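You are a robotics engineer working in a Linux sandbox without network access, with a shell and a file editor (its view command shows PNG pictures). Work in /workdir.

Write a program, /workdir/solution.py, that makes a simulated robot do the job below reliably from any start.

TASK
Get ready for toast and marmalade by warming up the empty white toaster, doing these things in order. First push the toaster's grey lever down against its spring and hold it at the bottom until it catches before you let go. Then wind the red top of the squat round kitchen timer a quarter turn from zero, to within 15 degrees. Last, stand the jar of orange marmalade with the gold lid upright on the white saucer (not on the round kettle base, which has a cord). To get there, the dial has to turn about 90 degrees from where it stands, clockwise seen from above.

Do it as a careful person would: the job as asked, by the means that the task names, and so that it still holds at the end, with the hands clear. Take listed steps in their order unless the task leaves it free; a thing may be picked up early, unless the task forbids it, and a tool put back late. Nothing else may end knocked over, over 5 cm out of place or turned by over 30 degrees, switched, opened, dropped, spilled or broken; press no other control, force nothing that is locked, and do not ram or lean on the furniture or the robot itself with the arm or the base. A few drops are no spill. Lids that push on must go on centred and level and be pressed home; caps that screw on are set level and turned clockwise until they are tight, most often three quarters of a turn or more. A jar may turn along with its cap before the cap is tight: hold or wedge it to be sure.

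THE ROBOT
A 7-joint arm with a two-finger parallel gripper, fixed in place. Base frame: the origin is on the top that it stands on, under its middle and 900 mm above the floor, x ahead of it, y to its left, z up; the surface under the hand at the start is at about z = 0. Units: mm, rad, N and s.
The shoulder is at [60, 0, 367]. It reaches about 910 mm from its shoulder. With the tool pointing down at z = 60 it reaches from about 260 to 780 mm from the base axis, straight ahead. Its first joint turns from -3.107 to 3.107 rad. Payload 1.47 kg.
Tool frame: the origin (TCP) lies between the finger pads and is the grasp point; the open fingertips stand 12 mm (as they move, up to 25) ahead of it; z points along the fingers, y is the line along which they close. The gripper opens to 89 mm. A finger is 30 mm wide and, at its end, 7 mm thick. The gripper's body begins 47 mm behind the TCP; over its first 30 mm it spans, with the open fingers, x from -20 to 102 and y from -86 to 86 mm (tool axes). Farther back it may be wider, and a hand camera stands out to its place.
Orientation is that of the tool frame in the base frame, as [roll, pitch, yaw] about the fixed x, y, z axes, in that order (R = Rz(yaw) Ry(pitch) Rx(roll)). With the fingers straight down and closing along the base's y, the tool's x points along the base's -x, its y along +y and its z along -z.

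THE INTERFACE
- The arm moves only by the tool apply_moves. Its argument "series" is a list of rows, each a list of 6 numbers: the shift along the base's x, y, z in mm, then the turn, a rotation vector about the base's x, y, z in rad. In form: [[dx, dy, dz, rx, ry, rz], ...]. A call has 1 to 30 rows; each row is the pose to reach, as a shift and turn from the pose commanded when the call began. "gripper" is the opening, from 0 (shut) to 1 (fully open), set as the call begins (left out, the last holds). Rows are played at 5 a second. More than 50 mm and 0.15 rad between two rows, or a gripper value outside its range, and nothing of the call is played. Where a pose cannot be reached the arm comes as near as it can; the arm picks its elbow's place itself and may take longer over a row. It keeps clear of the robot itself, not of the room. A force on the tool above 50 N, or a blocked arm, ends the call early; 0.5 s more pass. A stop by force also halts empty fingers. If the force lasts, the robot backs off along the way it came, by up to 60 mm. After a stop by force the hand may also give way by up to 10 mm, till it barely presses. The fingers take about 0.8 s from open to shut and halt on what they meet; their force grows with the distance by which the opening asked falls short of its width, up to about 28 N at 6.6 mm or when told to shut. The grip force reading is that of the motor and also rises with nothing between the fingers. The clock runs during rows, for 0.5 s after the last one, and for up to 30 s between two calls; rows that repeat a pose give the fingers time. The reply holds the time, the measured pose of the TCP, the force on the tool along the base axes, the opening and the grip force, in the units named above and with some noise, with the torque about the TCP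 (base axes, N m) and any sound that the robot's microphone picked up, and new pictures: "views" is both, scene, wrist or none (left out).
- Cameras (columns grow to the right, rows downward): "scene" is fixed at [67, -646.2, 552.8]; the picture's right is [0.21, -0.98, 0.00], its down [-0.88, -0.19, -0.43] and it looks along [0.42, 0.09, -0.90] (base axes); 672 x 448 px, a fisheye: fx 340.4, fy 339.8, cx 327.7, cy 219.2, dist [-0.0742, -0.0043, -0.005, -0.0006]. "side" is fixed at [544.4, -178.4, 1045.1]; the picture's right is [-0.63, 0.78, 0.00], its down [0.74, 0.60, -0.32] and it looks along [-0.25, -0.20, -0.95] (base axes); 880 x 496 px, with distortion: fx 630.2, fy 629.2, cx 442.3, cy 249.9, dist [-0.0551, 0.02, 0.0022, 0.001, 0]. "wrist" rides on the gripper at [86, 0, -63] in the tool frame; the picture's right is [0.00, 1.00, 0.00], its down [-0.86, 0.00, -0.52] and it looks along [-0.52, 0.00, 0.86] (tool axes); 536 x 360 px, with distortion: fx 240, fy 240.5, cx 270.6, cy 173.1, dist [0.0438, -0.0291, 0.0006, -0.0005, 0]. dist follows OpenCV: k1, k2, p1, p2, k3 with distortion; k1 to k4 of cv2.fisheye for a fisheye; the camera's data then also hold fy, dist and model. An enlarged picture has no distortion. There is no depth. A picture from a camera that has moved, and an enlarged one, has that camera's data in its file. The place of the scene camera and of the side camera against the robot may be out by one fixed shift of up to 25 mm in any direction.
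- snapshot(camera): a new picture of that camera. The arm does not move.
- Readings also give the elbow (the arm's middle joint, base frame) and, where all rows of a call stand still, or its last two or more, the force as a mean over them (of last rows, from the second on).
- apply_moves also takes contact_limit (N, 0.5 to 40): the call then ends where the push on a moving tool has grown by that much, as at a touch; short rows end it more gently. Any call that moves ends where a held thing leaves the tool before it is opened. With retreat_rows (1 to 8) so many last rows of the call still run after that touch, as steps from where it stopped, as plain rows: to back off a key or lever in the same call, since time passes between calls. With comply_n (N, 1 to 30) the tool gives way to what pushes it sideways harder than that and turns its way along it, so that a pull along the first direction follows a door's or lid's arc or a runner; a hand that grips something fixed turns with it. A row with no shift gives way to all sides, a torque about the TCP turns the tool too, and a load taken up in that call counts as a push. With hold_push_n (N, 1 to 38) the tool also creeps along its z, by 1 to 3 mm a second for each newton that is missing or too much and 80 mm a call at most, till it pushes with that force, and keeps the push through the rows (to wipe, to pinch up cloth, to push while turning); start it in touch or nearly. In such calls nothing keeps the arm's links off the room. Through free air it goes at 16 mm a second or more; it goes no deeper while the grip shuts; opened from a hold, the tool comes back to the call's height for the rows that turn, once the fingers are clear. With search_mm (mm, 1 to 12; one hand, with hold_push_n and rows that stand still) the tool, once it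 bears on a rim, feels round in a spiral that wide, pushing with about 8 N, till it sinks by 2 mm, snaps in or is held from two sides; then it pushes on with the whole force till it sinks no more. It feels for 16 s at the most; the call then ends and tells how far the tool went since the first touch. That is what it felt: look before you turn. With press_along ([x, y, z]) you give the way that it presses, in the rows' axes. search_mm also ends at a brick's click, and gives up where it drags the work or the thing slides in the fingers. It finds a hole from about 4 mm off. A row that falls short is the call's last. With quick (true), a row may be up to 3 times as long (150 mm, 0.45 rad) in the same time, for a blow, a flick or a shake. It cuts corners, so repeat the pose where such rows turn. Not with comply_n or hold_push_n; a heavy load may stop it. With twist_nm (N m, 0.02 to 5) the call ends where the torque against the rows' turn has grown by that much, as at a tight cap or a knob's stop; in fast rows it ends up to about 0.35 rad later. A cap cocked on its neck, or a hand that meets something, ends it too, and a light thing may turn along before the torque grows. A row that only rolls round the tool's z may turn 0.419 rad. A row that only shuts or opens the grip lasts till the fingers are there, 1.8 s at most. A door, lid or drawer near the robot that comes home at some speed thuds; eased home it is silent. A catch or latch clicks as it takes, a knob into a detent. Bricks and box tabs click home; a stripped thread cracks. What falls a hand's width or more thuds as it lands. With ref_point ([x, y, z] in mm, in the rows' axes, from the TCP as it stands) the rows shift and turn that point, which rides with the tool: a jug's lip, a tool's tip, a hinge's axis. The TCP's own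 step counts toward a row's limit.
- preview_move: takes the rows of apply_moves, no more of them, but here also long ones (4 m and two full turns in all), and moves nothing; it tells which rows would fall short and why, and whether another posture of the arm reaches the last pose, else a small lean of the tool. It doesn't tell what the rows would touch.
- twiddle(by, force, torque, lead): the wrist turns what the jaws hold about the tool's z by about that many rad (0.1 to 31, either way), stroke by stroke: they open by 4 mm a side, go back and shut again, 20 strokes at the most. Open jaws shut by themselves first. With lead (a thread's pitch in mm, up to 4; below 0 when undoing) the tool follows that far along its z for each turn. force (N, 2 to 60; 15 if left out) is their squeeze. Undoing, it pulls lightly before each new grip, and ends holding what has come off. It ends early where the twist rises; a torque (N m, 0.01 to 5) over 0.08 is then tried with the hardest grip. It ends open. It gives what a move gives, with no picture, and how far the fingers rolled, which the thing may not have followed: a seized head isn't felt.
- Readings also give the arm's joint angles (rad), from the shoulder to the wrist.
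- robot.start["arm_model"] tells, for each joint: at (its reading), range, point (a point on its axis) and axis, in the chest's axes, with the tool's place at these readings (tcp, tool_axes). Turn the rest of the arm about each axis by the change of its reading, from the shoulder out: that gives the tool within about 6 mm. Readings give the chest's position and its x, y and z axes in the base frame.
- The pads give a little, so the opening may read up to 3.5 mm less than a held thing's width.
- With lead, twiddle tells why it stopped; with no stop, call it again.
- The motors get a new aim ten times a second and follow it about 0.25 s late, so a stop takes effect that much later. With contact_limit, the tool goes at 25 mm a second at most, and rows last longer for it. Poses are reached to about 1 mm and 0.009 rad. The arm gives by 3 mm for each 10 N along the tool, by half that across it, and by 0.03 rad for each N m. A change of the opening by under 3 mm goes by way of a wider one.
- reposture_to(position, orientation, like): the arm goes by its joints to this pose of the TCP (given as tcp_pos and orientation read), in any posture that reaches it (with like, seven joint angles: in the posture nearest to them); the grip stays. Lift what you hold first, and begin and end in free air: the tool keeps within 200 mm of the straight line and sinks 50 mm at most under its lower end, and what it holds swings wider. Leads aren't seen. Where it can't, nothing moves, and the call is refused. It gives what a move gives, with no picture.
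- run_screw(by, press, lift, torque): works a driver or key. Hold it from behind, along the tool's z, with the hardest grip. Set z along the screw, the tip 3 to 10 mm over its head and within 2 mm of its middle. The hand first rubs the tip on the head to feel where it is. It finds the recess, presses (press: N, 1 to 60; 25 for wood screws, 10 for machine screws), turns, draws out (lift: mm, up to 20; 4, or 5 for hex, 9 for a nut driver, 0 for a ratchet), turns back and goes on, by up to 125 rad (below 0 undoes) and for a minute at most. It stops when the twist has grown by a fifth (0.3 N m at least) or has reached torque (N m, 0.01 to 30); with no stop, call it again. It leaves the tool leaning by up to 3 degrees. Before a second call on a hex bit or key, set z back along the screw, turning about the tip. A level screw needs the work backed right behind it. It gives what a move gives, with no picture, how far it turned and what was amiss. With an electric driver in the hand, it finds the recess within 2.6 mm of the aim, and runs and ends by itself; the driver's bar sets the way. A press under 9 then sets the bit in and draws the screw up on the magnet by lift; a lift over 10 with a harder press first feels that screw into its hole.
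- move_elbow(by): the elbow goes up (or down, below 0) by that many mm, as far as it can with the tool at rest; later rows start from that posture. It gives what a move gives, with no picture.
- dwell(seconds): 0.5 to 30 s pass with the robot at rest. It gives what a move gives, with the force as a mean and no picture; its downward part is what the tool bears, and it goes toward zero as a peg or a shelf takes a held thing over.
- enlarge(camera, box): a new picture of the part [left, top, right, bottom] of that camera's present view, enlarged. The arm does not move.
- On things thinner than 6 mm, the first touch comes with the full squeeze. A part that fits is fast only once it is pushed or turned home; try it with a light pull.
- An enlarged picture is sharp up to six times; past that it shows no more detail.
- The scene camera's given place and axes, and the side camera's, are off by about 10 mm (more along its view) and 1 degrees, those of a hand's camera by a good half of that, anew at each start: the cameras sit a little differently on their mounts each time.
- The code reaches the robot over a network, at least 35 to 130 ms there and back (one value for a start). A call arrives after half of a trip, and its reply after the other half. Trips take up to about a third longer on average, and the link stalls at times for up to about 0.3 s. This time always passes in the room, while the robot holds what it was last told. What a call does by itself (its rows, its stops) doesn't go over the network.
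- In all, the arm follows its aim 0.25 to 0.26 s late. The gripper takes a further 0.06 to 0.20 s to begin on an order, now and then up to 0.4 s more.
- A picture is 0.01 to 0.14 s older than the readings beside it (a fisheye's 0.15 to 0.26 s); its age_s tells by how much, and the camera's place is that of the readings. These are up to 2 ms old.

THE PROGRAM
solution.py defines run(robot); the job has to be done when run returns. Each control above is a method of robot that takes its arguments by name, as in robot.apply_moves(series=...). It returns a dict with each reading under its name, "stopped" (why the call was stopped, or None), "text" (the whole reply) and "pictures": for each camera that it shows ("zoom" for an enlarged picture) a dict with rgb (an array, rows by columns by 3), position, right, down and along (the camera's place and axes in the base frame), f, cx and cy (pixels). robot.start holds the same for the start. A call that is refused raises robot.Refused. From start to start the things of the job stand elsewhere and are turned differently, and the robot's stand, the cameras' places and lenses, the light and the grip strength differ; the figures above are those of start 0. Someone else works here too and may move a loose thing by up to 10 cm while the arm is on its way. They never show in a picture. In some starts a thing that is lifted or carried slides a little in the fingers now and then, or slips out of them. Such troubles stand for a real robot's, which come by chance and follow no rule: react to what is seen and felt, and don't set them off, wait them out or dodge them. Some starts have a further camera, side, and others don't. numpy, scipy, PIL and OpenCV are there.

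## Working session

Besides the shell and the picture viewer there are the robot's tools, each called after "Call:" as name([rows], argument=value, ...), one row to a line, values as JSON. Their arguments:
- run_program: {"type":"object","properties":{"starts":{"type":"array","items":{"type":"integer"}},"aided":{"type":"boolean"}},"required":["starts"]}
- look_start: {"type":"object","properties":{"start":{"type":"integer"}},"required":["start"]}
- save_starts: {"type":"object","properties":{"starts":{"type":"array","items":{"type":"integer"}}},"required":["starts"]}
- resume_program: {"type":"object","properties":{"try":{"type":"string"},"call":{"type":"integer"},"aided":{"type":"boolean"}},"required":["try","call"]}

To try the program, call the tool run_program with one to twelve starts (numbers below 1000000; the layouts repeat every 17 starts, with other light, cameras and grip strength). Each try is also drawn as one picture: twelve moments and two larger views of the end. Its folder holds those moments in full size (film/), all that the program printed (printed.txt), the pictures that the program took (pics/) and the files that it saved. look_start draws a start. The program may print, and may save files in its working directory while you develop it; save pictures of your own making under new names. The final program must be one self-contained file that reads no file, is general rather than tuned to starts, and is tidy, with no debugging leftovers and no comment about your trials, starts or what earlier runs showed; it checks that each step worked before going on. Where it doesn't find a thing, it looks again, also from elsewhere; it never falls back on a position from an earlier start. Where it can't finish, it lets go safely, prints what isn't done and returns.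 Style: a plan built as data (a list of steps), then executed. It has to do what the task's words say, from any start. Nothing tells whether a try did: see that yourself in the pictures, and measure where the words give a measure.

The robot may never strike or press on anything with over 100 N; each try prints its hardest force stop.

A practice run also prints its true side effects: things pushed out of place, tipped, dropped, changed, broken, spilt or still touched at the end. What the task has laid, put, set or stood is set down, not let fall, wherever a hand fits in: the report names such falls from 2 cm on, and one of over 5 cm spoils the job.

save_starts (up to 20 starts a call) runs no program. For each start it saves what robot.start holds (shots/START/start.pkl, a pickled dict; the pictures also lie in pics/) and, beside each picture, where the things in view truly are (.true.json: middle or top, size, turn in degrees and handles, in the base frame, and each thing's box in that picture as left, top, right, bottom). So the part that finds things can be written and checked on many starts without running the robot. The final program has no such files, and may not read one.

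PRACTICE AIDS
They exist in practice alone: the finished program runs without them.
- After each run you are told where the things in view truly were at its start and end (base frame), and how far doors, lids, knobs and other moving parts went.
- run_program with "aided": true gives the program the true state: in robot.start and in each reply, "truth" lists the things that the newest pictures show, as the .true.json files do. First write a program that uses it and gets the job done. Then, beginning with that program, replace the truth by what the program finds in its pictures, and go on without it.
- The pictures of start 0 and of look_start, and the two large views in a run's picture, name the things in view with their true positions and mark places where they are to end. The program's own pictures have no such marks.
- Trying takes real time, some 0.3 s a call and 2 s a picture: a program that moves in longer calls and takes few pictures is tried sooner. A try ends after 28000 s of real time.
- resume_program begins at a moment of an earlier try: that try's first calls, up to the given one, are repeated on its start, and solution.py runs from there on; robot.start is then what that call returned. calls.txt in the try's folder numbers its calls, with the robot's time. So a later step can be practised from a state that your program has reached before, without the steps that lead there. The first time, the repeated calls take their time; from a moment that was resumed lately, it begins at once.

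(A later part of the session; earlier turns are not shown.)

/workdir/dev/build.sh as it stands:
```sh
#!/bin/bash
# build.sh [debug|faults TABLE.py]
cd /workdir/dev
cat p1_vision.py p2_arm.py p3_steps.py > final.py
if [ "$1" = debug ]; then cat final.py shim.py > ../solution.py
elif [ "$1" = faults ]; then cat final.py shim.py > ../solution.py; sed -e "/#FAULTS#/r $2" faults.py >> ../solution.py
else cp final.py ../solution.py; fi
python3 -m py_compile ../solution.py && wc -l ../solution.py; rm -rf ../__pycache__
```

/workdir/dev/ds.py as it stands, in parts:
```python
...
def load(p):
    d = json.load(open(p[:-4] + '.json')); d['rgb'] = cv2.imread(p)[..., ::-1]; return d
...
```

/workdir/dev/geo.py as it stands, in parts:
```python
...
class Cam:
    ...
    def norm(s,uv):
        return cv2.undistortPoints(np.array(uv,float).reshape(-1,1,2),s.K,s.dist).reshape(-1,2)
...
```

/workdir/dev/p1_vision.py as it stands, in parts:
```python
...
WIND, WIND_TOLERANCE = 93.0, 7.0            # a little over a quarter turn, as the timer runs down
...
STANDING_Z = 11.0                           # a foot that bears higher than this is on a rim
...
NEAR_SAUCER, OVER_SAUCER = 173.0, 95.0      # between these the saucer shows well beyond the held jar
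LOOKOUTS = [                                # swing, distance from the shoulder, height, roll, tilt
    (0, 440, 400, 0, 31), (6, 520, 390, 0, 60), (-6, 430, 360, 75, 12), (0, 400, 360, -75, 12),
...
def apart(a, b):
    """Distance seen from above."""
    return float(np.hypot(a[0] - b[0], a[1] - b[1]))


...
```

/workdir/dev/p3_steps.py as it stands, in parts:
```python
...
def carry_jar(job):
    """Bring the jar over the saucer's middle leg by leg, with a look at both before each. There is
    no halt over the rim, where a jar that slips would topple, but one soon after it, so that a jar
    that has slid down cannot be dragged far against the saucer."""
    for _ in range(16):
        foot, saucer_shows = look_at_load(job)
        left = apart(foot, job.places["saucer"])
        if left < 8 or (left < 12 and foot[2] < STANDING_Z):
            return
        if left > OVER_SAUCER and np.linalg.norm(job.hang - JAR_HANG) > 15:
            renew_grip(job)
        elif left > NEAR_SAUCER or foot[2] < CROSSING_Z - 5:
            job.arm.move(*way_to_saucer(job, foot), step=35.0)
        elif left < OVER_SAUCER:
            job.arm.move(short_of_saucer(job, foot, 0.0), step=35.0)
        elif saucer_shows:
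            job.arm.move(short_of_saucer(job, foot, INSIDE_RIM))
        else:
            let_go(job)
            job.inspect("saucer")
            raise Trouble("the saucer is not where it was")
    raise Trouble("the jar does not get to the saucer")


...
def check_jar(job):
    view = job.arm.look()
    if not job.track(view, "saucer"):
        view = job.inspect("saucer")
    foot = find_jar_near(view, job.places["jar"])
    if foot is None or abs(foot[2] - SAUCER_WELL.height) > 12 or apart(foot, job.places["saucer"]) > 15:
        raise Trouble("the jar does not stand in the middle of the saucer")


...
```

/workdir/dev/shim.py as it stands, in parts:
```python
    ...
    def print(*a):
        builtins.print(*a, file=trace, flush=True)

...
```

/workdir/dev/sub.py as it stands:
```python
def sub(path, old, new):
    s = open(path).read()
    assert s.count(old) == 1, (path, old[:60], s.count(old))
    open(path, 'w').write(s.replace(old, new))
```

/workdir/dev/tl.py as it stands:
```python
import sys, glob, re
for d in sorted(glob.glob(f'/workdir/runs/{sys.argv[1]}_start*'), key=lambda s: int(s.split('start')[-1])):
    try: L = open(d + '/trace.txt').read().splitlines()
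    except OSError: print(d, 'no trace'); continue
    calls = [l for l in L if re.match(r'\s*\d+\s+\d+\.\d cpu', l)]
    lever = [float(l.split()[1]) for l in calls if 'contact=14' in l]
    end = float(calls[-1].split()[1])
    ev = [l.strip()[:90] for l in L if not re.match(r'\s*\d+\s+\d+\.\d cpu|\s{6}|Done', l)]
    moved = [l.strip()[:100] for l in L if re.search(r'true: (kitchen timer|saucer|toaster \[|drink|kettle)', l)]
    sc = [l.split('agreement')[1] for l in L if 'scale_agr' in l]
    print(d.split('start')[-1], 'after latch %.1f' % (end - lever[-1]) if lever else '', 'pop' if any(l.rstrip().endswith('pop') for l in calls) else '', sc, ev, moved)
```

Call:
run_program(starts=[700008,16,2,8,14,3,12,1], aided=true)

```text
start 700008: the program ran to its end; ended at 90 s after 72 calls; force stops 0; side effects: none; picture: runs/015_start700008/film.png
truly, at the start (base frame, mm): toaster lever middle [737.0, -463.0, 120.0], slid to -0.0 (shut 0.0, open 58.0); dial middle [291.0, -361.0, 48.0], turned to 0.0 degrees (shut 0.0, open 355.0); orange marmalade jar middle [408.0, -591.0, 52.0], turned 124.0 degrees; saucer middle [573.0, -672.0, 10.0], turned -45.0 degrees; drink bottle cap middle [419.0, -97.0, 195.0], turned -93.0 degrees; kitchen timer middle [291.0, -361.0, 17.0], turned 56.0 degrees; drink bottle middle [419.0, -97.0, 102.0], turned -93.0 degrees; lid middle [408.0, -590.0, 100.0], turned 124.0 degrees; thyme jar lid middle [577.0, -104.0, 130.0], turned -53.0 degrees; cloves jar lid middle [542.0, -58.0, 130.0], turned -53.0 degrees; chilli jar lid middle [507.0, -12.0, 130.0], turned -53.0 degrees; oregano jar lid middle [558.0, -119.0, 78.0], turned -53.0 degrees; cumin jar lid middle [523.0, -73.0, 78.0], turned -53.0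 degrees; garlic jar lid middle [389.0, 54.0, 114.0], turned -47.0 degrees; paprika jar lid middle [488.0, -26.0, 78.0], turned -53.0 degrees; kettle base middle [540.0, -429.0, 12.0], turned -83.0 degrees
truly, at the end (base frame, mm): toaster lever middle [737.0, -463.0, 62.0], slid to 57.7 (shut 0.0, open 58.0); dial middle [293.0, -362.0, 48.0], turned to 88.5 degrees (shut 0.0, open 355.0); orange marmalade jar middle [571.0, -676.0, 57.0], turned 131.0 degrees; saucer middle [573.0, -672.0, 10.0], turned -45.0 degrees; lid middle [571.0, -676.0, 105.0], turned 131.0 degrees; toaster cancel button middle [661.0, -517.0, 52.0], slid to -0.0 (shut 0.0, open 4.0); browning dial middle [643.0, -458.0, 52.0], turned to 0.0 degrees (shut 0.0, open 270.0); kettle base middle [540.0, -429.0, 12.0], turned -83.0 degrees; toaster middle [778.0, -452.0, 89.0], turned -75.0 degrees; kitchen timer middle [293.0, -362.0, 17.0], turned 53.0 degrees
truly, parts that move: toaster lever slides from 0 (shut) to 58 (open) mm: -0 at the start, -0 to 58 on the way, 57.7 at the end; dial turns from 0 (shut) to 355 (open) degrees: 0 at the start, 0 to 90.7 on the way, 88.5 at the end; browning dial turns from 0 (shut) to 270 (open) degrees: 0 at the start, 0 to 0 on the way, 0 at the end; toaster cancel button slides from 0 (shut) to 4 (open) mm: -0 at the start, -0 to -0 on the way, -0 at the end

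start 16: the program ran to its end; ended at 83 s after 70 calls; force stops 0; side effects: none; picture: runs/015_start16/film.png
truly, at the start (base frame, mm): toaster lever middle [737.0, -463.0, 120.0], slid to -0.0 (shut 0.0, open 58.0); dial middle [291.0, -361.0, 48.0], turned to 0.0 degrees (shut 0.0, open 355.0); orange marmalade jar middle [408.0, -591.0, 52.0], turned 124.0 degrees; saucer middle [573.0, -672.0, 10.0], turned -45.0 degrees; drink bottle cap middle [419.0, -97.0, 195.0], turned -93.0 degrees; drink bottle middle [419.0, -97.0, 102.0], turned -93.0 degrees; kitchen timer middle [291.0, -361.0, 17.0], turned 56.0 degrees; thyme jar lid middle [577.0, -105.0, 130.0], turned -53.0 degrees; lid middle [408.0, -590.0, 100.0], turned 124.0 degrees; cloves jar lid middle [542.0, -58.0, 130.0], turned -53.0 degrees
truly, at the end (base frame, mm): toaster lever middle [737.0, -464.0, 62.0], slid to 57.7 (shut 0.0, open 58.0); dial middle [291.0, -362.0, 48.0], turned to 88.2 degrees (shut 0.0, open 355.0); orange marmalade jar middle [573.0, -673.0, 57.0], turned 131.0 degrees; saucer middle [573.0, -672.0, 10.0], turned -45.0 degrees; lid middle [573.0, -673.0, 105.0], turned 131.0 degrees; toaster cancel button middle [661.0, -517.0, 52.0], slid to -0.0 (shut 0.0, open 4.0); browning dial middle [642.0, -458.0, 52.0], turned to 0.0 degrees (shut 0.0, open 270.0); kettle base middle [540.0, -429.0, 12.0], turned -83.0 degrees; toaster middle [778.0, -453.0, 89.0], turned -75.0 degrees; kitchen timer middle [291.0, -362.0, 17.0], turned 53.0 degrees; toaster cord middle [886.0, -362.0, 161.0]
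truly, parts that move: toaster lever slides from 0 (shut) to 58 (open) mm: -0 at the start, -0 to 58 on the way, 57.7 at the end; dial turns from 0 (shut) to 355 (open) degrees: 0 at the start, 0 to 90.4 on the way, 88.2 at the end; browning dial turns from 0 (shut) to 270 (open) degrees: 0 at the start, 0 to 0 on the way, 0 at the end; toaster cancel button slides from 0 (shut) to 4 (open) mm: -0 at the start, -0 to -0 on the way, -0 at the end

start 2: the program ran to its end; ended at 80 s after 72 calls; force stops 0; side effects: none; picture: runs/015_start2/film.png
truly, at the start (base frame, mm): toaster lever middle [701.0, -428.0, 120.0], slid to -0.0 (shut 0.0, open 58.0); dial middle [288.0, -287.0, 48.0], turned to 0.0 degrees (shut 0.0, open 355.0); orange marmalade jar middle [396.0, -600.0, 52.0], turned 132.0 degrees; saucer middle [537.0, -636.0, 10.0], turned -45.0 degrees; drink bottle cap middle [384.0, -62.0, 195.0], turned -93.0 degrees; kitchen timer middle [288.0, -287.0, 17.0], turned -79.0 degrees; lid middle [396.0, -599.0, 100.0], turned 132.0 degrees; drink bottle middle [384.0, -62.0, 102.0], turned -93.0 degrees
truly, at the end (base frame, mm): toaster lever middle [702.0, -428.0, 62.0], slid to 57.7 (shut 0.0, open 58.0); dial middle [289.0, -288.0, 48.0], turned to 87.7 degrees (shut 0.0, open 355.0); orange marmalade jar middle [536.0, -637.0, 57.0], turned 140.0 degrees; saucer middle [537.0, -636.0, 10.0], turned -45.0 degrees; lid middle [536.0, -637.0, 105.0], turned 140.0 degrees; toaster cancel button middle [626.0, -482.0, 52.0], slid to -0.0 (shut 0.0, open 4.0); browning dial middle [607.0, -422.0, 52.0], turned to 0.0 degrees (shut 0.0, open 270.0); kettle base middle [504.0, -394.0, 12.0], turned -83.0 degrees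; toaster middle [742.0, -417.0, 89.0], turned -75.0 degrees; kitchen timer middle [289.0, -288.0, 17.0], turned -82.0 degrees; toaster cord middle [850.0, -326.0, 161.0]
truly, parts that move: toaster lever slides from 0 (shut) to 58 (open) mm: -0 at the start, -0 to 57.9 on the way, 57.7 at the end; dial turns from 0 (shut) to 355 (open) degrees: 0 at the start, 0 to 90.2 on the way, 87.7 at the end; browning dial turns from 0 (shut) to 270 (open) degrees: 0 at the start, 0 to 0 on the way, 0 at the end; toaster cancel button slides from 0 (shut) to 4 (open) mm: -0 at the start, -0 to -0 on the way, -0 at the end
      FAULT belief timer [228.0, -356.0, 0.0]

start 8: the program ran to its end; ended at 98 s after 88 calls; force stops 0; side effects: none; picture: runs/015_start8/film.png
truly, at the start (base frame, mm): toaster lever middle [702.0, -428.0, 120.0], slid to -0.0 (shut 0.0, open 58.0); dial middle [253.0, -374.0, 48.0], turned to 0.0 degrees (shut 0.0, open 355.0); orange marmalade jar middle [403.0, -558.0, 52.0], turned -45.0 degrees; saucer middle [538.0, -636.0, 10.0], turned -45.0 degrees; lid middle [403.0, -558.0, 100.0], turned -45.0 degrees; kitchen timer middle [253.0, -374.0, 17.0], turned -59.0 degrees
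truly, at the end (base frame, mm): toaster lever middle [702.0, -428.0, 62.0], slid to 57.7 (shut 0.0, open 58.0); dial middle [253.0, -376.0, 48.0], turned to 86.8 degrees (shut 0.0, open 355.0); orange marmalade jar middle [534.0, -635.0, 57.0], turned -40.0 degrees; saucer middle [538.0, -636.0, 10.0], turned -45.0 degrees; lid middle [534.0, -635.0, 105.0], turned -40.0 degrees; toaster cancel button middle [626.0, -481.0, 52.0], slid to -0.0 (shut 0.0, open 4.0); browning dial middle [607.0, -422.0, 52.0], turned to 0.0 degrees (shut 0.0, open 270.0); kettle base middle [504.0, -394.0, 12.0], turned -83.0 degrees; toaster middle [742.0, -417.0, 89.0], turned -75.0 degrees; kitchen timer middle [253.0, -376.0, 17.0], turned -62.0 degrees; toaster cord middle [851.0, -326.0, 161.0]
truly, parts that move: toaster lever slides from 0 (shut) to 58 (open) mm: -0 at the start, -0 to 58 on the way, 57.7 at the end; dial turns from 0 (shut) to 355 (open) degrees: 0 at the start, 0 to 89.7 on the way, 86.8 at the end; browning dial turns from 0 (shut) to 270 (open) degrees: 0 at the start, 0 to 0 on the way, 0 at the end; toaster cancel button slides from 0 (shut) to 4 (open) mm: -0 at the start, -0 to -0 on the way, -0 at the end
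      FAULT belief timer [227.0, -365.0, 0.0]

start 14: the program ran to its end; ended at 96 s after 89 calls; force stops 0; side effects: none; picture: runs/015_start14/film.png
truly, at the start (base frame, mm): toaster lever middle [702.0, -428.0, 120.0], slid to -0.0 (shut 0.0, open 58.0); dial middle [238.0, -378.0, 48.0], turned to 0.0 degrees (shut 0.0, open 355.0); orange marmalade jar middle [346.0, -526.0, 52.0], turned 54.0 degrees; saucer middle [538.0, -636.0, 10.0], turned -45.0 degrees; lid middle [346.0, -525.0, 100.0], turned 54.0 degrees; kitchen timer middle [238.0, -378.0, 17.0], turned -180.0 degrees
truly, at the end (base frame, mm): toaster lever middle [702.0, -428.0, 62.0], slid to 57.7 (shut 0.0, open 58.0); dial middle [237.0, -377.0, 48.0], turned to 85.7 degrees (shut 0.0, open 355.0); orange marmalade jar middle [535.0, -636.0, 57.0], turned 63.0 degrees; saucer middle [538.0, -636.0, 10.0], turned -45.0 degrees; lid middle [535.0, -636.0, 105.0], turned 63.0 degrees; toaster cancel button middle [626.0, -481.0, 52.0], slid to -0.0 (shut 0.0, open 4.0); browning dial middle [607.0, -422.0, 52.0], turned to 0.0 degrees (shut 0.0, open 270.0); kettle base middle [504.0, -394.0, 12.0], turned -83.0 degrees; toaster middle [743.0, -417.0, 89.0], turned -75.0 degrees; kitchen timer middle [237.0, -377.0, 17.0], turned 89.0 degrees; toaster cord middle [851.0, -326.0, 161.0]
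truly, parts that move: toaster lever slides from 0 (shut) to 58 (open) mm: -0 at the start, -0 to 58 on the way, 57.7 at the end; dial turns from 0 (shut) to 355 (open) degrees: 0 at the start, 0 to 87.7 on the way, 85.7 at the end; browning dial turns from 0 (shut) to 270 (open) degrees: 0 at the start, 0 to 0 on the way, 0 at the end; toaster cancel button slides from 0 (shut) to 4 (open) mm: -0 at the start, -0 to -0 on the way, -0 at the end
Trying to wind the timer a quarter turn: the timer reads 6 degrees

start 3: the program ran to its end; ended at 101 s after 92 calls; force stops 0; side effects: none; picture: runs/015_start3/film.png
truly, at the start (base frame, mm): toaster lever middle [702.0, -428.0, 120.0], slid to -0.0 (shut 0.0, open 58.0); dial middle [130.0, -318.0, 48.0], turned to 0.0 degrees (shut 0.0, open 355.0); orange marmalade jar middle [376.0, -536.0, 52.0], turned -133.0 degrees; saucer middle [538.0, -636.0, 10.0], turned -45.0 degrees
truly, at the end (base frame, mm): toaster lever middle [702.0, -428.0, 120.0], slid to -0.0 (shut 0.0, open 58.0); dial middle [131.0, -314.0, 48.0], turned to 89.9 degrees (shut 0.0, open 355.0); orange marmalade jar middle [526.0, -631.0, 57.0], turned -112.0 degrees; saucer middle [537.0, -636.0, 10.0], turned -45.0 degrees; lid middle [526.0, -631.0, 105.0], turned -112.0 degrees; toaster cancel button middle [626.0, -481.0, 52.0], slid to -0.0 (shut 0.0, open 4.0); browning dial middle [607.0, -422.0, 52.0], turned to 0.0 degrees (shut 0.0, open 270.0); kettle base middle [504.0, -394.0, 12.0], turned -83.0 degrees; toaster middle [742.0, -417.0, 89.0], turned -75.0 degrees; toaster cord middle [851.0, -326.0, 161.0]
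truly, parts that move: toaster lever slides from 0 (shut) to 58 (open) mm: -0 at the start, -0 to 58 on the way, -0 at the end; dial turns from 0 (shut) to 355 (open) degrees: 0 at the start, 0 to 93 on the way, 89.9 at the end; browning dial turns from 0 (shut) to 270 (open) degrees: 0 at the start, 0 to 0 on the way, 0 at the end; toaster cancel button slides from 0 (shut) to 4 (open) mm: -0 at the start, -0 to -0 on the way, -0 at the end
Trying to wind the timer a quarter turn: the timer reads 60 degrees
      FAULT slip at 37
Trying to stand the jar on the saucer: the held thing left the tool
While letting go: stopped in row 2: the held thing left the tool; the commanded pose is now the measured one

start 12: the program ran to its end; ended at 96 s after 86 calls; force stops 0; side effects: none; picture: runs/015_start12/film.png
truly, at the start (base frame, mm): toaster lever middle [737.0, -463.0, 120.0], slid to -0.0 (shut 0.0, open 58.0); dial middle [275.0, -433.0, 48.0], turned to 0.0 degrees (shut 0.0, open 355.0); orange marmalade jar middle [388.0, -581.0, 52.0], turned 35.0 degrees; saucer middle [573.0, -672.0, 10.0], turned -45.0 degrees; lid middle [389.0, -580.0, 100.0], turned 35.0 degrees; kitchen timer middle [275.0, -433.0, 17.0], turned -62.0 degrees; drink bottle cap middle [419.0, -97.0, 195.0], turned -93.0 degrees
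truly, at the end (base frame, mm): toaster lever middle [737.0, -463.0, 62.0], slid to 57.7 (shut 0.0, open 58.0); dial middle [274.0, -433.0, 48.0], turned to 89.3 degrees (shut 0.0, open 355.0); orange marmalade jar middle [563.0, -660.0, 59.0], turned 51.0 degrees; saucer middle [573.0, -671.0, 10.0], turned -45.0 degrees; lid middle [564.0, -664.0, 106.0], turned 51.0 degrees; toaster cancel button middle [661.0, -517.0, 52.0], slid to -0.0 (shut 0.0, open 4.0); browning dial middle [643.0, -458.0, 52.0], turned to 0.0 degrees (shut 0.0, open 270.0); kettle base middle [540.0, -429.0, 12.0], turned -83.0 degrees; toaster middle [778.0, -452.0, 89.0], turned -75.0 degrees; kitchen timer middle [274.0, -433.0, 17.0], turned -62.0 degrees; toaster cord middle [886.0, -361.0, 161.0]
truly, parts that move: toaster lever slides from 0 (shut) to 58 (open) mm: -0 at the start, -0 to 58 on the way, 57.7 at the end; dial turns from 0 (shut) to 355 (open) degrees: 0 at the start, 0 to 92.6 on the way, 89.3 at the end; browning dial turns from 0 (shut) to 270 (open) degrees: 0 at the start, 0 to 0 on the way, 0 at the end; toaster cancel button slides from 0 (shut) to 4 (open) mm: -0 at the start, -0 to -0 on the way, -0 at the end
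      FAULT slip at 37
Trying to stand the jar on the saucer: the held thing left the tool
While letting go: stopped in row 2: the held thing left the tool; the commanded pose is now the measured one

start 1: the program ran to its end; ended at 95 s after 82 calls; force stops 0; side effects: none; picture: runs/015_start1/film.png
truly, at the start (base frame, mm): toaster lever middle [737.0, -463.0, 120.0], slid to -0.0 (shut 0.0, open 58.0); dial middle [270.0, -317.0, 48.0], turned to 0.0 degrees (shut 0.0, open 355.0); orange marmalade jar middle [317.0, -500.0, 52.0], turned 52.0 degrees; saucer middle [573.0, -672.0, 10.0], turned -45.0 degrees; drink bottle cap middle [419.0, -97.0, 195.0], turned -93.0 degrees; drink bottle middle [419.0, -97.0, 102.0], turned -93.0 degrees; thyme jar lid middle [577.0, -104.0, 130.0], turned -53.0 degrees; cloves jar lid middle [542.0, -58.0, 130.0], turned -53.0 degrees; chilli jar lid middle [507.0, -12.0, 130.0], turned -53.0 degrees; oregano jar lid middle [558.0, -119.0, 78.0], turned -53.0 degrees; cumin jar lid middle [523.0, -73.0, 78.0], turned -53.0 degrees; paprika jar lid middle [488.0, -26.0, 78.0], turned -53.0 degrees; thyme jar middle [605.0, -83.0, 106.0], turned -53.0 degrees; cloves jar middle [570.0, -37.0, 106.0], turned -53.0 degrees; garlic jar lid middle [389.0, 54.0, 114.0], turned -47.0 degrees; mustard powder box middle [502.0, 118.0, 254.0], turned -73.0 degrees
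truly, at the end (base frame, mm): toaster lever middle [737.0, -463.0, 62.0], slid to 57.7 (shut 0.0, open 58.0); dial middle [268.0, -318.0, 48.0], turned to 89.4 degrees (shut 0.0, open 355.0); orange marmalade jar middle [562.0, -663.0, 58.0], turned 71.0 degrees; saucer middle [573.0, -671.0, 10.0], turned -45.0 degrees; lid middle [564.0, -665.0, 106.0], turned 71.0 degrees; toaster cancel button middle [661.0, -517.0, 52.0], slid to -0.0 (shut 0.0, open 4.0); browning dial middle [643.0, -458.0, 52.0], turned to 0.0 degrees (shut 0.0, open 270.0); kettle base middle [540.0, -429.0, 12.0], turned -83.0 degrees; toaster middle [778.0, -452.0, 89.0], turned -75.0 degrees; toaster cord middle [886.0, -361.0, 161.0]
truly, parts that move: toaster lever slides from 0 (shut) to 58 (open) mm: -0 at the start, -0 to 58 on the way, 57.7 at the end; dial turns from 0 (shut) to 355 (open) degrees: 0 at the start, 0 to 92.5 on the way, 89.4 at the end; browning dial turns from 0 (shut) to 270 (open) degrees: 0 at the start, 0 to 0 on the way, 0 at the end; toaster cancel button slides from 0 (shut) to 4 (open) mm: -0 at the start, -0 to -0 on the way, -0 at the end
      FAULT slip at 37
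Trying to stand the jar on the saucer: the held thing left the tool
While letting go: stopped in row 2: the held thing left the tool; the commanded pose is now the measured one
```

```bash
cd /workdir; python3 dev/tl.py 015 | cut -c1-150; for s in 12 1; do echo == $s; grep -A60 'FAULT slip' runs/015_start$s/trace.txt | cut -c1-125 | grep -v 'see timer'; done
```

```text
1 after latch 41.4  [' (94, 0.93, 0.15)'] ['Trying to stand the jar on the saucer: the held thing left the tool', 'While letting go: stopped in row 2:
2 after latch 29.7  [' (90, 0.92, 0.23)'] [] []
3 after latch 50.9 pop [' (60, 0.85, 0.11)', ' (93, 0.84, 0.15)'] ['Trying to wind the timer a quarter turn: the timer reads 60 degrees', 'Trying to s
8 after latch 43.9  [' (88, 0.92, 0.22)'] [] []
12 after latch 43.7  [' (93, 0.87, 0.18)'] ['Trying to stand the jar on the saucer: the held thing left the tool', 'While letting go: stopped in row 2
14 after latch 45.7  [' (6, 0.84, 0.07)', ' (88, 0.9, 0.22)'] ['Trying to wind the timer a quarter turn: the timer reads 6 degrees'] []
16 after latch 29.7  [' (89, 0.92, 0.22)'] [] []
700008 after latch 31.0  [' (90, 0.91, 0.13)'] [] []
== 12
      FAULT slip at 37
 63  77.2 cpu 0.1 apply3  [533, -648, 106] err 1.0 F [-0.4, 0.0, -1.6] w 71.0 [-0.9, 1.2, 0.0, 1.3, -0.0, -0.2, 0.0]  
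      true: orange marmalade jar [456.0, -615.0, 86.0] -> [538.0, -655.0, 86.0] yaw 39.0 43.0 tilt 1
 64  78.0 cpu 0.0 apply1 gripper=1.0 [535, -648, 106] err 1.1 F [-0.3, -0.2, -0.1] w 88.8 [-0.9, 1.2, 0.0, 1.3, -0.0, -0.2, 0
      true: orange marmalade jar [538.0, -655.0, 86.0] -> [550.0, -662.0, 61.0] yaw 43.0 43.0 tilt 15
 65  79.0 cpu 0.0 apply2  [534, -648, 144] err 1.1 F [-0.5, -0.4, 0.3] w 88.8 [-0.9, 1.1, -0.0, 1.3, -0.0, -0.2, 0.0]  
 66  80.3 cpu 0.0 apply1 gripper=0.0 [533, -650, 149] err 4.3 F [-0.4, -0.8, 3.0] w 0.0 [-0.9, 1.1, -0.0, 1.3, -0.0, -0.2, 0.
Trying to stand the jar on the saucer: the held thing left the tool
 67  81.4 cpu 0.0 apply2  [530, -644, 175] err 21.2 F [0.7, -0.6, 3.6] w 0.0 [-0.9, 1.0, -0.0, 1.4, -0.0, -0.2, 0.0] stopped 
While letting go: stopped in row 2: the held thing left the tool; the commanded pose is now the measured one
      see saucer [569.4, -667.1, 0.0] [-3.6, 4.9]
      see jar [557.1, -662.3, 0.0] [7.1, -1.3]
 69  82.5 cpu 0.1 apply2 gripper=1.0 [537, -634, 139] err 8.0 F [0.4, 0.4, 0.0] w 71.6 [-0.9, 1.1, -0.0, 1.4, 0.0, -0.2, 0.0]
      see saucer [572.2, -670.2, 0.0] [-0.8, 1.8]
      see jar [560.0, -666.7, 0.0] [10.0, -5.7]
 71  83.7 cpu 0.1 apply2  [537, -634, 176] err 1.2 F [-0.4, -0.5, -0.6] w 88.9 [-0.9, 1.0, -0.0, 1.4, 0.0, -0.1, 0.0]  
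 72  84.5 cpu 0.0 repos  [541, -640, 195]  F [-0.2, 1.1, -0.6] w 88.9 [-0.9, 1.0, 0.0, 1.4, -0.0, -0.1, 0.0]  
      see saucer [572.6, -672.4, 0.0] [-0.4, -0.4]
      see jar [561.0, -667.2, 0.0] [11.0, -6.2]
 74  85.7 cpu 0.0 apply2 gripper=1.0 [541, -643, 148] err 1.8 F [0.2, 0.7, 0.2] w 88.9 [-0.9, 1.1, 0.0, 1.3, -0.0, -0.2, 0.0]
      see saucer [573.0, -670.6, 0.0] [-0.0, 1.4]
      see jar [560.0, -666.8, 0.0] [10.0, -5.8]
 76  87.3 cpu 0.0 apply4  [557, -661, 74] err 2.3 F [-0.9, 0.8, 2.8] w 88.9 [-0.9, 1.4, -0.0, 1.0, -0.0, -0.1, 0.0]  
 77  89.1 cpu 0.0 apply1 gripper=0.0 [556, -662, 74] err 0.6 F [-0.9, -0.6, 2.8] w 70.8 [-0.9, 1.4, -0.0, 1.0, 0.0, -0.1, 0.0
      true: orange marmalade jar [550.0, -661.0, 61.0] -> [554.0, -659.0, 61.0] yaw 46.0 50.0 tilt 12
      find_jar_near [559.9, -663.3, 7.3]
      see saucer MISSED 
 79  90.5 cpu 0.1 apply2  [556, -661, 97] err 3.5 F [0.6, 0.1, -1.8] w 69.4 [-0.9, 1.3, 0.0, 1.1, 0.0, -0.1, 0.0]  
      true: orange marmalade jar [554.0, -659.0, 61.0] -> [555.0, -659.0, 82.0] yaw 50.0 51.0 tilt 12
      find_jar_near [559.0, -664.3, 29.2]
      see saucer MISSED 
 81  91.6 cpu 0.0 apply2  [570, -667, 102] err 0.8 F [1.1, 0.5, -1.8] w 69.4 [-0.9, 1.4, 0.0, 1.0, 0.0, -0.0, 0.0]  
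      true: orange marmalade jar [555.0, -659.0, 83.0] -> [569.0, -664.0, 88.0] yaw 51.0 51.0 tilt 12
      find_jar_near [573.0, -670.3, 34.6]
      see saucer MISSED 
 83  93.9 cpu 0.0 apply10 contact=3.0 [569, -667, 75] err 19.3 F [1.5, -0.4, -0.1] w 69.4 [-0.9, 1.4, 0.0, 0.9, 0.0, -0.1, 0.
      true: orange marmalade jar [569.0, -664.0, 88.0] -> [568.0, -664.0, 61.0] yaw 51.0 51.0 tilt 12
      find_jar_near [572.0, -669.8, 6.9]
      see saucer MISSED 
 85  96.1 cpu 0.0 apply5 gripper=1.0 [550, -641, 195] err 0.3 F [0.7, -0.6, -0.2] w 88.9 [-0.9, 1.0, 0.0, 1.4, 0.0, -0.1, -0.
      true: orange marmalade jar [568.0, -664.0, 61.0] -> [563.0, -660.0, 59.0] yaw 51.0 51.0 tilt 5
      see saucer [572.6, -670.4, 0.0] [-0.4, 0.6]
      find_jar_near [564.0, -663.8, 2.6]
Done: stand the jar on the saucer.
== 1
      FAULT slip at 37
 63  78.6 cpu 0.1 apply3  [537, -644, 106] err 0.6 F [0.0, 0.4, -1.9] w 71.3 [-0.9, 1.2, 0.0, 1.3, -0.0, -0.2, 0.0]  
      true: orange marmalade jar [462.0, -598.0, 86.0] -> [542.0, -651.0, 86.0] yaw 58.0 61.0 tilt 0
 64  79.9 cpu 0.0 apply1 gripper=1.0 [537, -644, 107] err 0.6 F [-0.7, -0.1, -0.2] w 88.6 [-0.9, 1.2, 0.0, 1.3, -0.0, -0.2, 0
      true: orange marmalade jar [542.0, -651.0, 86.0] -> [552.0, -658.0, 61.0] yaw 61.0 63.0 tilt 14
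 65  80.9 cpu 0.0 apply2  [537, -644, 145] err 0.6 F [-0.1, -0.2, 0.1] w 88.6 [-0.9, 1.1, -0.0, 1.4, -0.0, -0.2, 0.0]  
 66  82.2 cpu 0.0 apply1 gripper=0.0 [536, -645, 149] err 4.5 F [-1.0, 0.7, 4.7] w 0.2 [-0.9, 1.1, -0.0, 1.4, -0.0, -0.2, 0.0
Trying to stand the jar on the saucer: the held thing left the tool
 67  83.2 cpu 0.0 apply2  [533, -638, 180] err 16.0 F [0.6, -1.3, 1.6] w 0.2 [-0.9, 1.0, -0.0, 1.5, -0.0, -0.2, 0.0] stopped 
      true: orange marmalade jar [555.0, -658.0, 62.0] -> [551.0, -659.0, 61.0] yaw 69.0 68.0 tilt 14
While letting go: stopped in row 2: the held thing left the tool; the commanded pose is now the measured one
      see saucer [570.8, -671.0, 0.0] [-2.2, 0.0]
      see jar [560.1, -665.0, 0.0] [9.1, -6.0]
      see saucer [572.0, -672.0, 0.0] [-1.0, -1.0]
      see jar [561.4, -665.9, 0.0] [10.4, -6.9]
 70  84.6 cpu 0.1 apply2 gripper=1.0 [542, -640, 145] err 2.5 F [-0.3, 1.1, 0.2] w 88.6 [-0.9, 1.1, 0.0, 1.4, -0.0, -0.2, 0.0
      see saucer [571.5, -671.4, 0.0] [-1.5, -0.4]
      see jar [561.3, -665.3, 0.0] [10.3, -6.3]
 72  86.2 cpu 0.0 apply4  [556, -659, 72] err 1.1 F [0.2, 0.9, 2.9] w 88.6 [-0.9, 1.4, -0.0, 1.0, -0.0, -0.1, 0.0]  
 73  87.9 cpu 0.0 apply1 gripper=0.0 [556, -659, 72] err 0.5 F [0.0, -0.3, 2.4] w 72.5 [-0.9, 1.4, -0.0, 1.0, -0.0, -0.1, 0.0
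      true: orange marmalade jar [551.0, -660.0, 61.0] -> [554.0, -657.0, 61.0] yaw 68.0 72.0 tilt 13
      find_jar_near [559.2, -662.5, 7.5]
      see saucer MISSED 
 75  89.0 cpu 0.1 apply2  [556, -658, 97] err 1.7 F [0.5, 0.2, -2.1] w 72.5 [-0.9, 1.3, -0.0, 1.1, -0.0, -0.1, 0.0]  
      true: orange marmalade jar [554.0, -657.0, 61.0] -> [554.0, -657.0, 86.0] yaw 72.0 72.0 tilt 12
      find_jar_near [559.2, -662.6, 33.3]
      see saucer MISSED 
 77  90.2 cpu 0.0 apply2  [569, -668, 98] err 1.2 F [-0.2, 0.2, -1.3] w 72.5 [-0.9, 1.4, -0.0, 0.9, -0.0, -0.0, 0.0]  
      true: orange marmalade jar [555.0, -657.0, 87.0] -> [568.0, -666.0, 87.0] yaw 72.0 72.0 tilt 12
      find_jar_near [572.8, -671.8, 32.2]
      see saucer MISSED 
 79  92.5 cpu 0.0 apply9 contact=3.0 [570, -668, 72] err 18.4 F [0.2, -1.0, 0.1] w 72.5 [-0.9, 1.5, -0.0, 0.8, -0.0, -0.0, 0.
      true: orange marmalade jar [568.0, -666.0, 87.0] -> [568.0, -667.0, 61.0] yaw 72.0 72.0 tilt 12
      find_jar_near [573.3, -672.6, 7.0]
      see saucer MISSED 
 81  94.6 cpu 0.0 apply5 gripper=1.0 [549, -641, 196] err 1.3 F [-0.5, -0.3, -0.1] w 88.9 [-0.9, 1.0, -0.0, 1.4, -0.0, -0.1, 
      true: orange marmalade jar [568.0, -667.0, 61.0] -> [562.0, -663.0, 58.0] yaw 72.0 71.0 tilt 4
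      see saucer [571.5, -671.5, 0.0] [-1.5, -0.5]
      find_jar_near [562.8, -665.5, 3.0]
Done: stand the jar on the saucer.
```

```bash
cd /workdir/dev; python3 - <<'E'
from sub import sub
sub('p3_steps.py','if left < 8 or (left < 12 and foot[2] < STANDING_Z):','if left < CENTRED:')
sub('p3_steps.py','apart(foot, job.places["saucer"]) > 15:','apart(foot, job.places["saucer"]) > IN_WELL:')
sub('p1_vision.py','''LOOKOUTS = [ ''','''CENTRED, IN_WELL = 8.0, 12.5                # further out than the second, the jar leans on the slope
LOOKOUTS = [ ''')
E
./build.sh; sed -n 1,80p ../solution.py; sed -n '/^def read_side/,/^# -.*latch/p;/^def check_timer/,/^# -.*stand the jar/p' ../solution.py; awk 'length>120 {print FILENAME": "FNR": "length}' ../solution.py
```

```text
1081 ../solution.py
"""Warm up the toaster, wind the kitchen timer a quarter turn, stand the marmalade on the saucer.

The toaster pops up by itself and the timer runs down, so everything is found and
measured first; the three actions then follow each other with short looks between.
Lengths are in mm and angles in degrees unless a name says otherwise.
"""
from collections import namedtuple
from itertools import combinations, product, takewhile

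import cv2
import numpy as np
from scipy.optimize import least_squares
from scipy.spatial.transform import Rotation

UP = np.array([0.0, 0.0, 1.0])

# The robot. Places on the hand are in the tool frame; a box is its low and its high corner.
SHOULDER = np.array([60.0, 0.0, 367.0])
CAMERA, CAMERA_AIM = np.array([86.0, 0.0, -63.0]), np.array([-0.517, 0.0, 0.856])
WRIST = np.array([-76.0, 0.0, -247.0])
SHUT_FINGERTIP = np.array([0.0, 7.0, 24.5])
HAND_BOXES = [
    ((-15, 44, -15), (15, 60, 18)), ((-15, -60, -15), (15, -44, 18)),    # fingers
    ((-18, 44, -47), (18, 80, -20)), ((-18, -80, -47), (18, -44, -20)),  # their links
    ((-20, -86, -77), (20, 86, -47)), ((20, -30, -95), (102, 30, -47)),  # body and camera
    ((-42, -42, -290), (42, 42, -95)), ((-120, -42, -290), (-42, 42, -205)),
]
MAX_ROLL = 160.0                # of the hand against the arm, either way
WRIST_RANGE = (205.0, 637.0)    # least distance from the first joint's axis, greatest from the shoulder

# The things. An outline is a list of (height, radius) rings; a bulk is an upright box
# with half its length and width given, grown all round by a radius.
Ring = namedtuple("Ring", "height radius")
Bulk = namedtuple("Bulk", "height radius length width", defaults=(0.0, 0.0))
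BULK = {
    "toaster": Bulk(190.0, 25.0, 110.0, 53.0),
    "timer": Bulk(62.0, 31.0),
    "jar": Bulk(107.0, 36.0),
    "saucer": Bulk(20.0, 75.0),
    "kettle base": Bulk(23.0, 92.0),
    "bottle": Bulk(215.0, 45.0),
}
NEEDED = ("toaster", "timer", "jar", "saucer")
DIAL_OUTLINE = [(48.5, 31.2), (53.0, 30.4), (57.5, 27.2), (62.0, 21.5)]
LID_OUTLINE = [(95.0, 27.0), (102.0, 28.3), (107.0, 29.3)]
CAP_OUTLINE = [(182.0, 33.5), (195.0, 33.5), (206.0, 32.0)]
SAUCER_RIM, SAUCER_WELL = Ring(17.0, 72.0), Ring(5.0, 40.0)
KETTLE_RADII = (76.0, 90.0)
SLOT_Z, SLOT_LENGTH, SLOT_WIDTH, SLOT_SPACING = 177.0, 137.0, 28.0, 60.0
LEVER_AHEAD, FACE_AHEAD = 152.0, 133.5      # from the middle of the bread slots
LEVER_TOP, LEVER_TRAVEL = 148.0, 58.0
SLIT_HEIGHTS = np.arange(102.0, 142.0)      # of the slit that the lever hides while it is up
INDEX_HEIGHTS = np.arange(24.0, 31.1, 1.0)  # of the red mark on the timer's body
SCALE_HEIGHTS = np.arange(36.0, 47.1, 0.5)  # of the printed band on its dial
EDGE_INSET = 1.4                            # pixels by which a colour patch ends short of its rim

# The job.
WIND, WIND_TOLERANCE = 93.0, 7.0            # a little over a quarter turn, as the timer runs down
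TRAVEL_Z = 195.0
LEVER_HOLD_ROWS = 3                         # still rows with the lever at the bottom
DIAL_GRIP_Z, DIAL_CLOSE_Z, DIAL_VIEW_Z = 60.0, 88.0, 175.0
DIAL_PRESS = 5.0                            # how much deeper the hand aims while it turns the dial
JAR_GRIP_Z, JAR_TILT = 72.0, 50.0
JAR_GRIP_SHORT = 7.0                        # of the jar's axis, which keeps the palm off the lid
CARRY_HEIGHTS = (15.0, 40.0)                # of the jar's foot over the bare counter, and over flat things
CROSSING_Z = 34.0                           # of its foot over the saucer
STANDING_Z = 11.0                           # a foot that bears higher than this is on a rim
BESIDE_SAUCER, INSIDE_RIM = 128.0, 36.0     # the jar's two halts, as distances from the saucer's middle
NEAR_SAUCER, OVER_SAUCER = 173.0, 95.0      # between these the saucer shows well beyond the held jar
CENTRED, IN_WELL = 8.0, 12.5                # further out than the second, the jar leans on the slope
LOOKOUTS = [                                # swing, distance from the shoulder, height, roll, tilt
    (0, 440, 400, 0, 31), (6, 520, 390, 0, 60), (-6, 430, 360, 75, 12), (0, 400, 360, -75, 12),
    (0, 420, 430, -155, 0), (-15, 520, 400, 0, 55), (0, 520, 400, 155, 0), (8, 340, 400, 0, 10),
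]


class Trouble(Exception):
    """A try at a step went wrong; the message says how."""


def read_side(job):
    """The side of the timer under the hand, unrolled; None if the timer doesn't show."""
    view = job.arm.look()
    job.views.append(view)
    if not job.track(view, "timer"):
        return None
    close = job.arm.zoom(view, job.places["timer"] + 42 * UP, 48.0)
    return unroll_timer(close, job.places["timer"]) if job.track(close, "timer", reach=10.0) else None


def learn_scale(job):
    def poses(job):
        timer = job.places["timer"]
        hover = Pose(at_height(timer, DIAL_VIEW_Z), bearing(timer) + 150)
        return hover, hover

    job.approach("timer", poses, watch=["jar"])
    sides, first_place = [], job.places["timer"]
    for _ in range(6):
        if sides:
            job.arm.move(job.arm.pose.turned(-60.0))
        sides.append(read_side(job))
        if sides[-1] is None or apart(first_place, job.places["timer"]) > 20:
            raise Trouble("the timer is no longer under the hand")
    inks, facings, marks = map(np.array, zip(*sides))
    weights = facings[:, None, :] ** 6 + 1e-9
    job.index, job.index_seen_at = index_azimuth(marks.max(axis=0)), job.places["timer"]
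    if job.index is not None:
        job.scale = np.roll((inks * weights).sum(axis=0) / weights.sum(axis=0), -round(job.index), axis=1)
    job.calibrate()


def check_scale(job):
    if job.scale is None:
        raise Trouble("the timer's index mark is not to be seen")


# ---------------------------------------------------------------- step: latch the lever
def check_timer(job):
    """Read the dial's scale against the index mark, rolling round to wherever that shows."""
    arm = job.arm
    for roll in (arm.pose.roll, index_roll(job), 135.0, 45.0, -45.0, -135.0):
        if abs(roll - arm.pose.roll) > 3:
            arm.move(arm.pose.rolled_to(roll))
        side = read_side(job)
        if side is None:
            raise Trouble("the timer is no longer under the hand")
        ink, facing, mark = side
        index = index_azimuth(mark)
        if index is None:
            continue
        # The numerals look much alike, so the reading is sought near the hand's turn, less what
        # the timer's body has turned along; the mark tells that unless the timer has been moved.
        timer = job.places["timer"]
        along = wrap(job.index - index) if apart(timer, job.index_seen_at) < 15 else 0.0
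        turns = round(job.wound - along) + np.arange(-25, 26)
        scores = scale_agreement(job.scale, np.roll(ink, -round(index), axis=1), np.roll(facing, -round(index)), turns)
        if scores.max() > 0.5:
            job.index, job.index_seen_at, job.wound = index, timer, float(turns[np.argmax(scores)])
            if abs(WIND - job.wound) > WIND_TOLERANCE:
                raise Trouble(f"the timer reads {job.wound:.0f} degrees")
            return
    raise Trouble("the timer's scale cannot be read")


# ---------------------------------------------------------------- step: stand the jar on the saucer
```

```bash
cd /workdir/dev; python3 - <<'E'
from sub import sub
sub('p1_vision.py','WIND, WIND_TOLERANCE = 93.0, 7.0','WIND, WIND_TOLERANCE = 93.0, 8.0')
E
./build.sh
python3 - <<'E'
import glob,json,numpy as np
for s in range(17):
    T={}
    for p in glob.glob(f'/workdir/shots/{s}/**/*.true.json',recursive=True)+glob.glob(f'/workdir/runs/0*_start{s}/pics/*.true.json'):
        d=json.load(open(p)); d=d if isinstance(d,list) else d.get('things',d)
        for t in d: T.setdefault(t['name'],t)
    def g(n):
        c=np.array(T[n].get('centre',T[n].get('middle'))[:2]); return c
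    lv=g('toaster lever'); 
    out=[]
    for n in ('dial','orange marmalade jar','saucer'):
        c=g(n); r=c-lv
        out.append('%s (%4d,%4d) r%3d s%4d t%4d'%(n[:4],*c,np.hypot(c[0]-60,c[1]),(r[0]-r[1])/2**.5,(r[0]+r[1])/2**.5))
    print('%2d'%s,lv,' | '.join(out),'tj %d js %d'%(np.linalg.norm(g('dial')-g('orange marmalade jar')),np.linalg.norm(g('saucer')-g('orange marmalade jar'))))
E
```

```text
1081 ../solution.py
 0 [ 666. -393.] dial ( 279,-235) r321 s-385 t-161 | oran ( 283,-456) r507 s-226 t-315 | sauc ( 561,-588) r772 s  63 t-212 tj 221 js 307
 1 [ 737. -463.] dial ( 270,-317) r380 s-433 t-226 | oran ( 317,-500) r562 s-270 t-323 | sauc ( 573,-672) r845 s  31 t-263 tj 188 js 308
 2 [ 701. -428.] dial ( 288,-287) r366 s-391 t-192 | oran ( 396,-600) r687 s -94 t-337 | sauc ( 537,-636) r795 s  31 t-263 tj 331 js 145
 3 [ 702. -428.] dial ( 130,-318) r325 s-482 t-326 | oran ( 376,-536) r622 s-154 t-306 | sauc ( 538,-636) r795 s  31 t-263 tj 328 js 190
 4 [ 702. -428.] dial ( 263,-259) r329 s-429 t-190 | oran ( 393,-579) r667 s-111 t-325 | sauc ( 538,-636) r795 s  31 t-263 tj 345 js 155
 5 [ 701. -428.] dial ( 317,-501) r563 s-219 t-323 | oran ( 404,-580) r674 s-102 t-317 | sauc ( 537,-636) r795 s  31 t-263 tj 117 js 144
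 6 [ 666. -393.] dial ( 226,-251) r300 s-411 t-210 | oran ( 368,-523) r606 s-118 t-302 | sauc ( 543,-616) r782 s  70 t-244 tj 306 js 198
 7 [ 702. -428.] dial ( 288,-303) r379 s-381 t-204 | oran ( 316,-496) r558 s-224 t-321 | sauc ( 538,-636) r795 s  31 t-263 tj 195 js 262
 8 [ 702. -428.] dial ( 253,-374) r420 s-355 t-279 | oran ( 403,-558) r654 s-119 t-303 | sauc ( 538,-636) r795 s  31 t-263 tj 237 js 155
 9 [ 702. -428.] dial ( 270,-333) r393 s-372 t-238 | oran ( 406,-574) r670 s-106 t-312 | sauc ( 538,-636) r795 s  31 t-263 tj 276 js 145
10 [ 702. -428.] dial ( 315,-514) r573 s-212 t-334 | oran ( 229,-380) r415 s-368 t-300 | sauc ( 538,-636) r795 s  31 t-263 tj 159 js 401
11 [ 702. -428.] dial ( 214,-340) r373 s-407 t-282 | oran ( 348,-540) r612 s-171 t-329 | sauc ( 538,-636) r795 s  31 t-263 tj 240 js 212
12 [ 737. -463.] dial ( 275,-433) r483 s-347 t-305 | oran ( 388,-581) r667 s-163 t-330 | sauc ( 573,-672) r845 s  31 t-263 tj 186 js 206
13 [ 701. -428.] dial ( 243,-390) r430 s-350 t-296 | oran ( 331,-505) r573 s-207 t-316 | sauc ( 537,-636) r795 s  31 t-263 tj 144 js 244
14 [ 702. -428.] dial ( 238,-378) r417 s-363 t-292 | oran ( 346,-526) r598 s-182 t-321 | sauc ( 538,-636) r795 s  31 t-263 tj 183 js 221
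15 [ 701. -428.] dial ( 192,-327) r352 s-431 t-288 | oran ( 383,-563) r649 s-129 t-320 | sauc ( 537,-636) r795 s  31 t-263 tj 303 js 170
16 [ 737. -463.] dial ( 291,-361) r428 s-387 t-243 | oran ( 408,-591) r685 s-142 t-323 | sauc ( 573,-672) r845 s  31 t-263 tj 258 js 183
```

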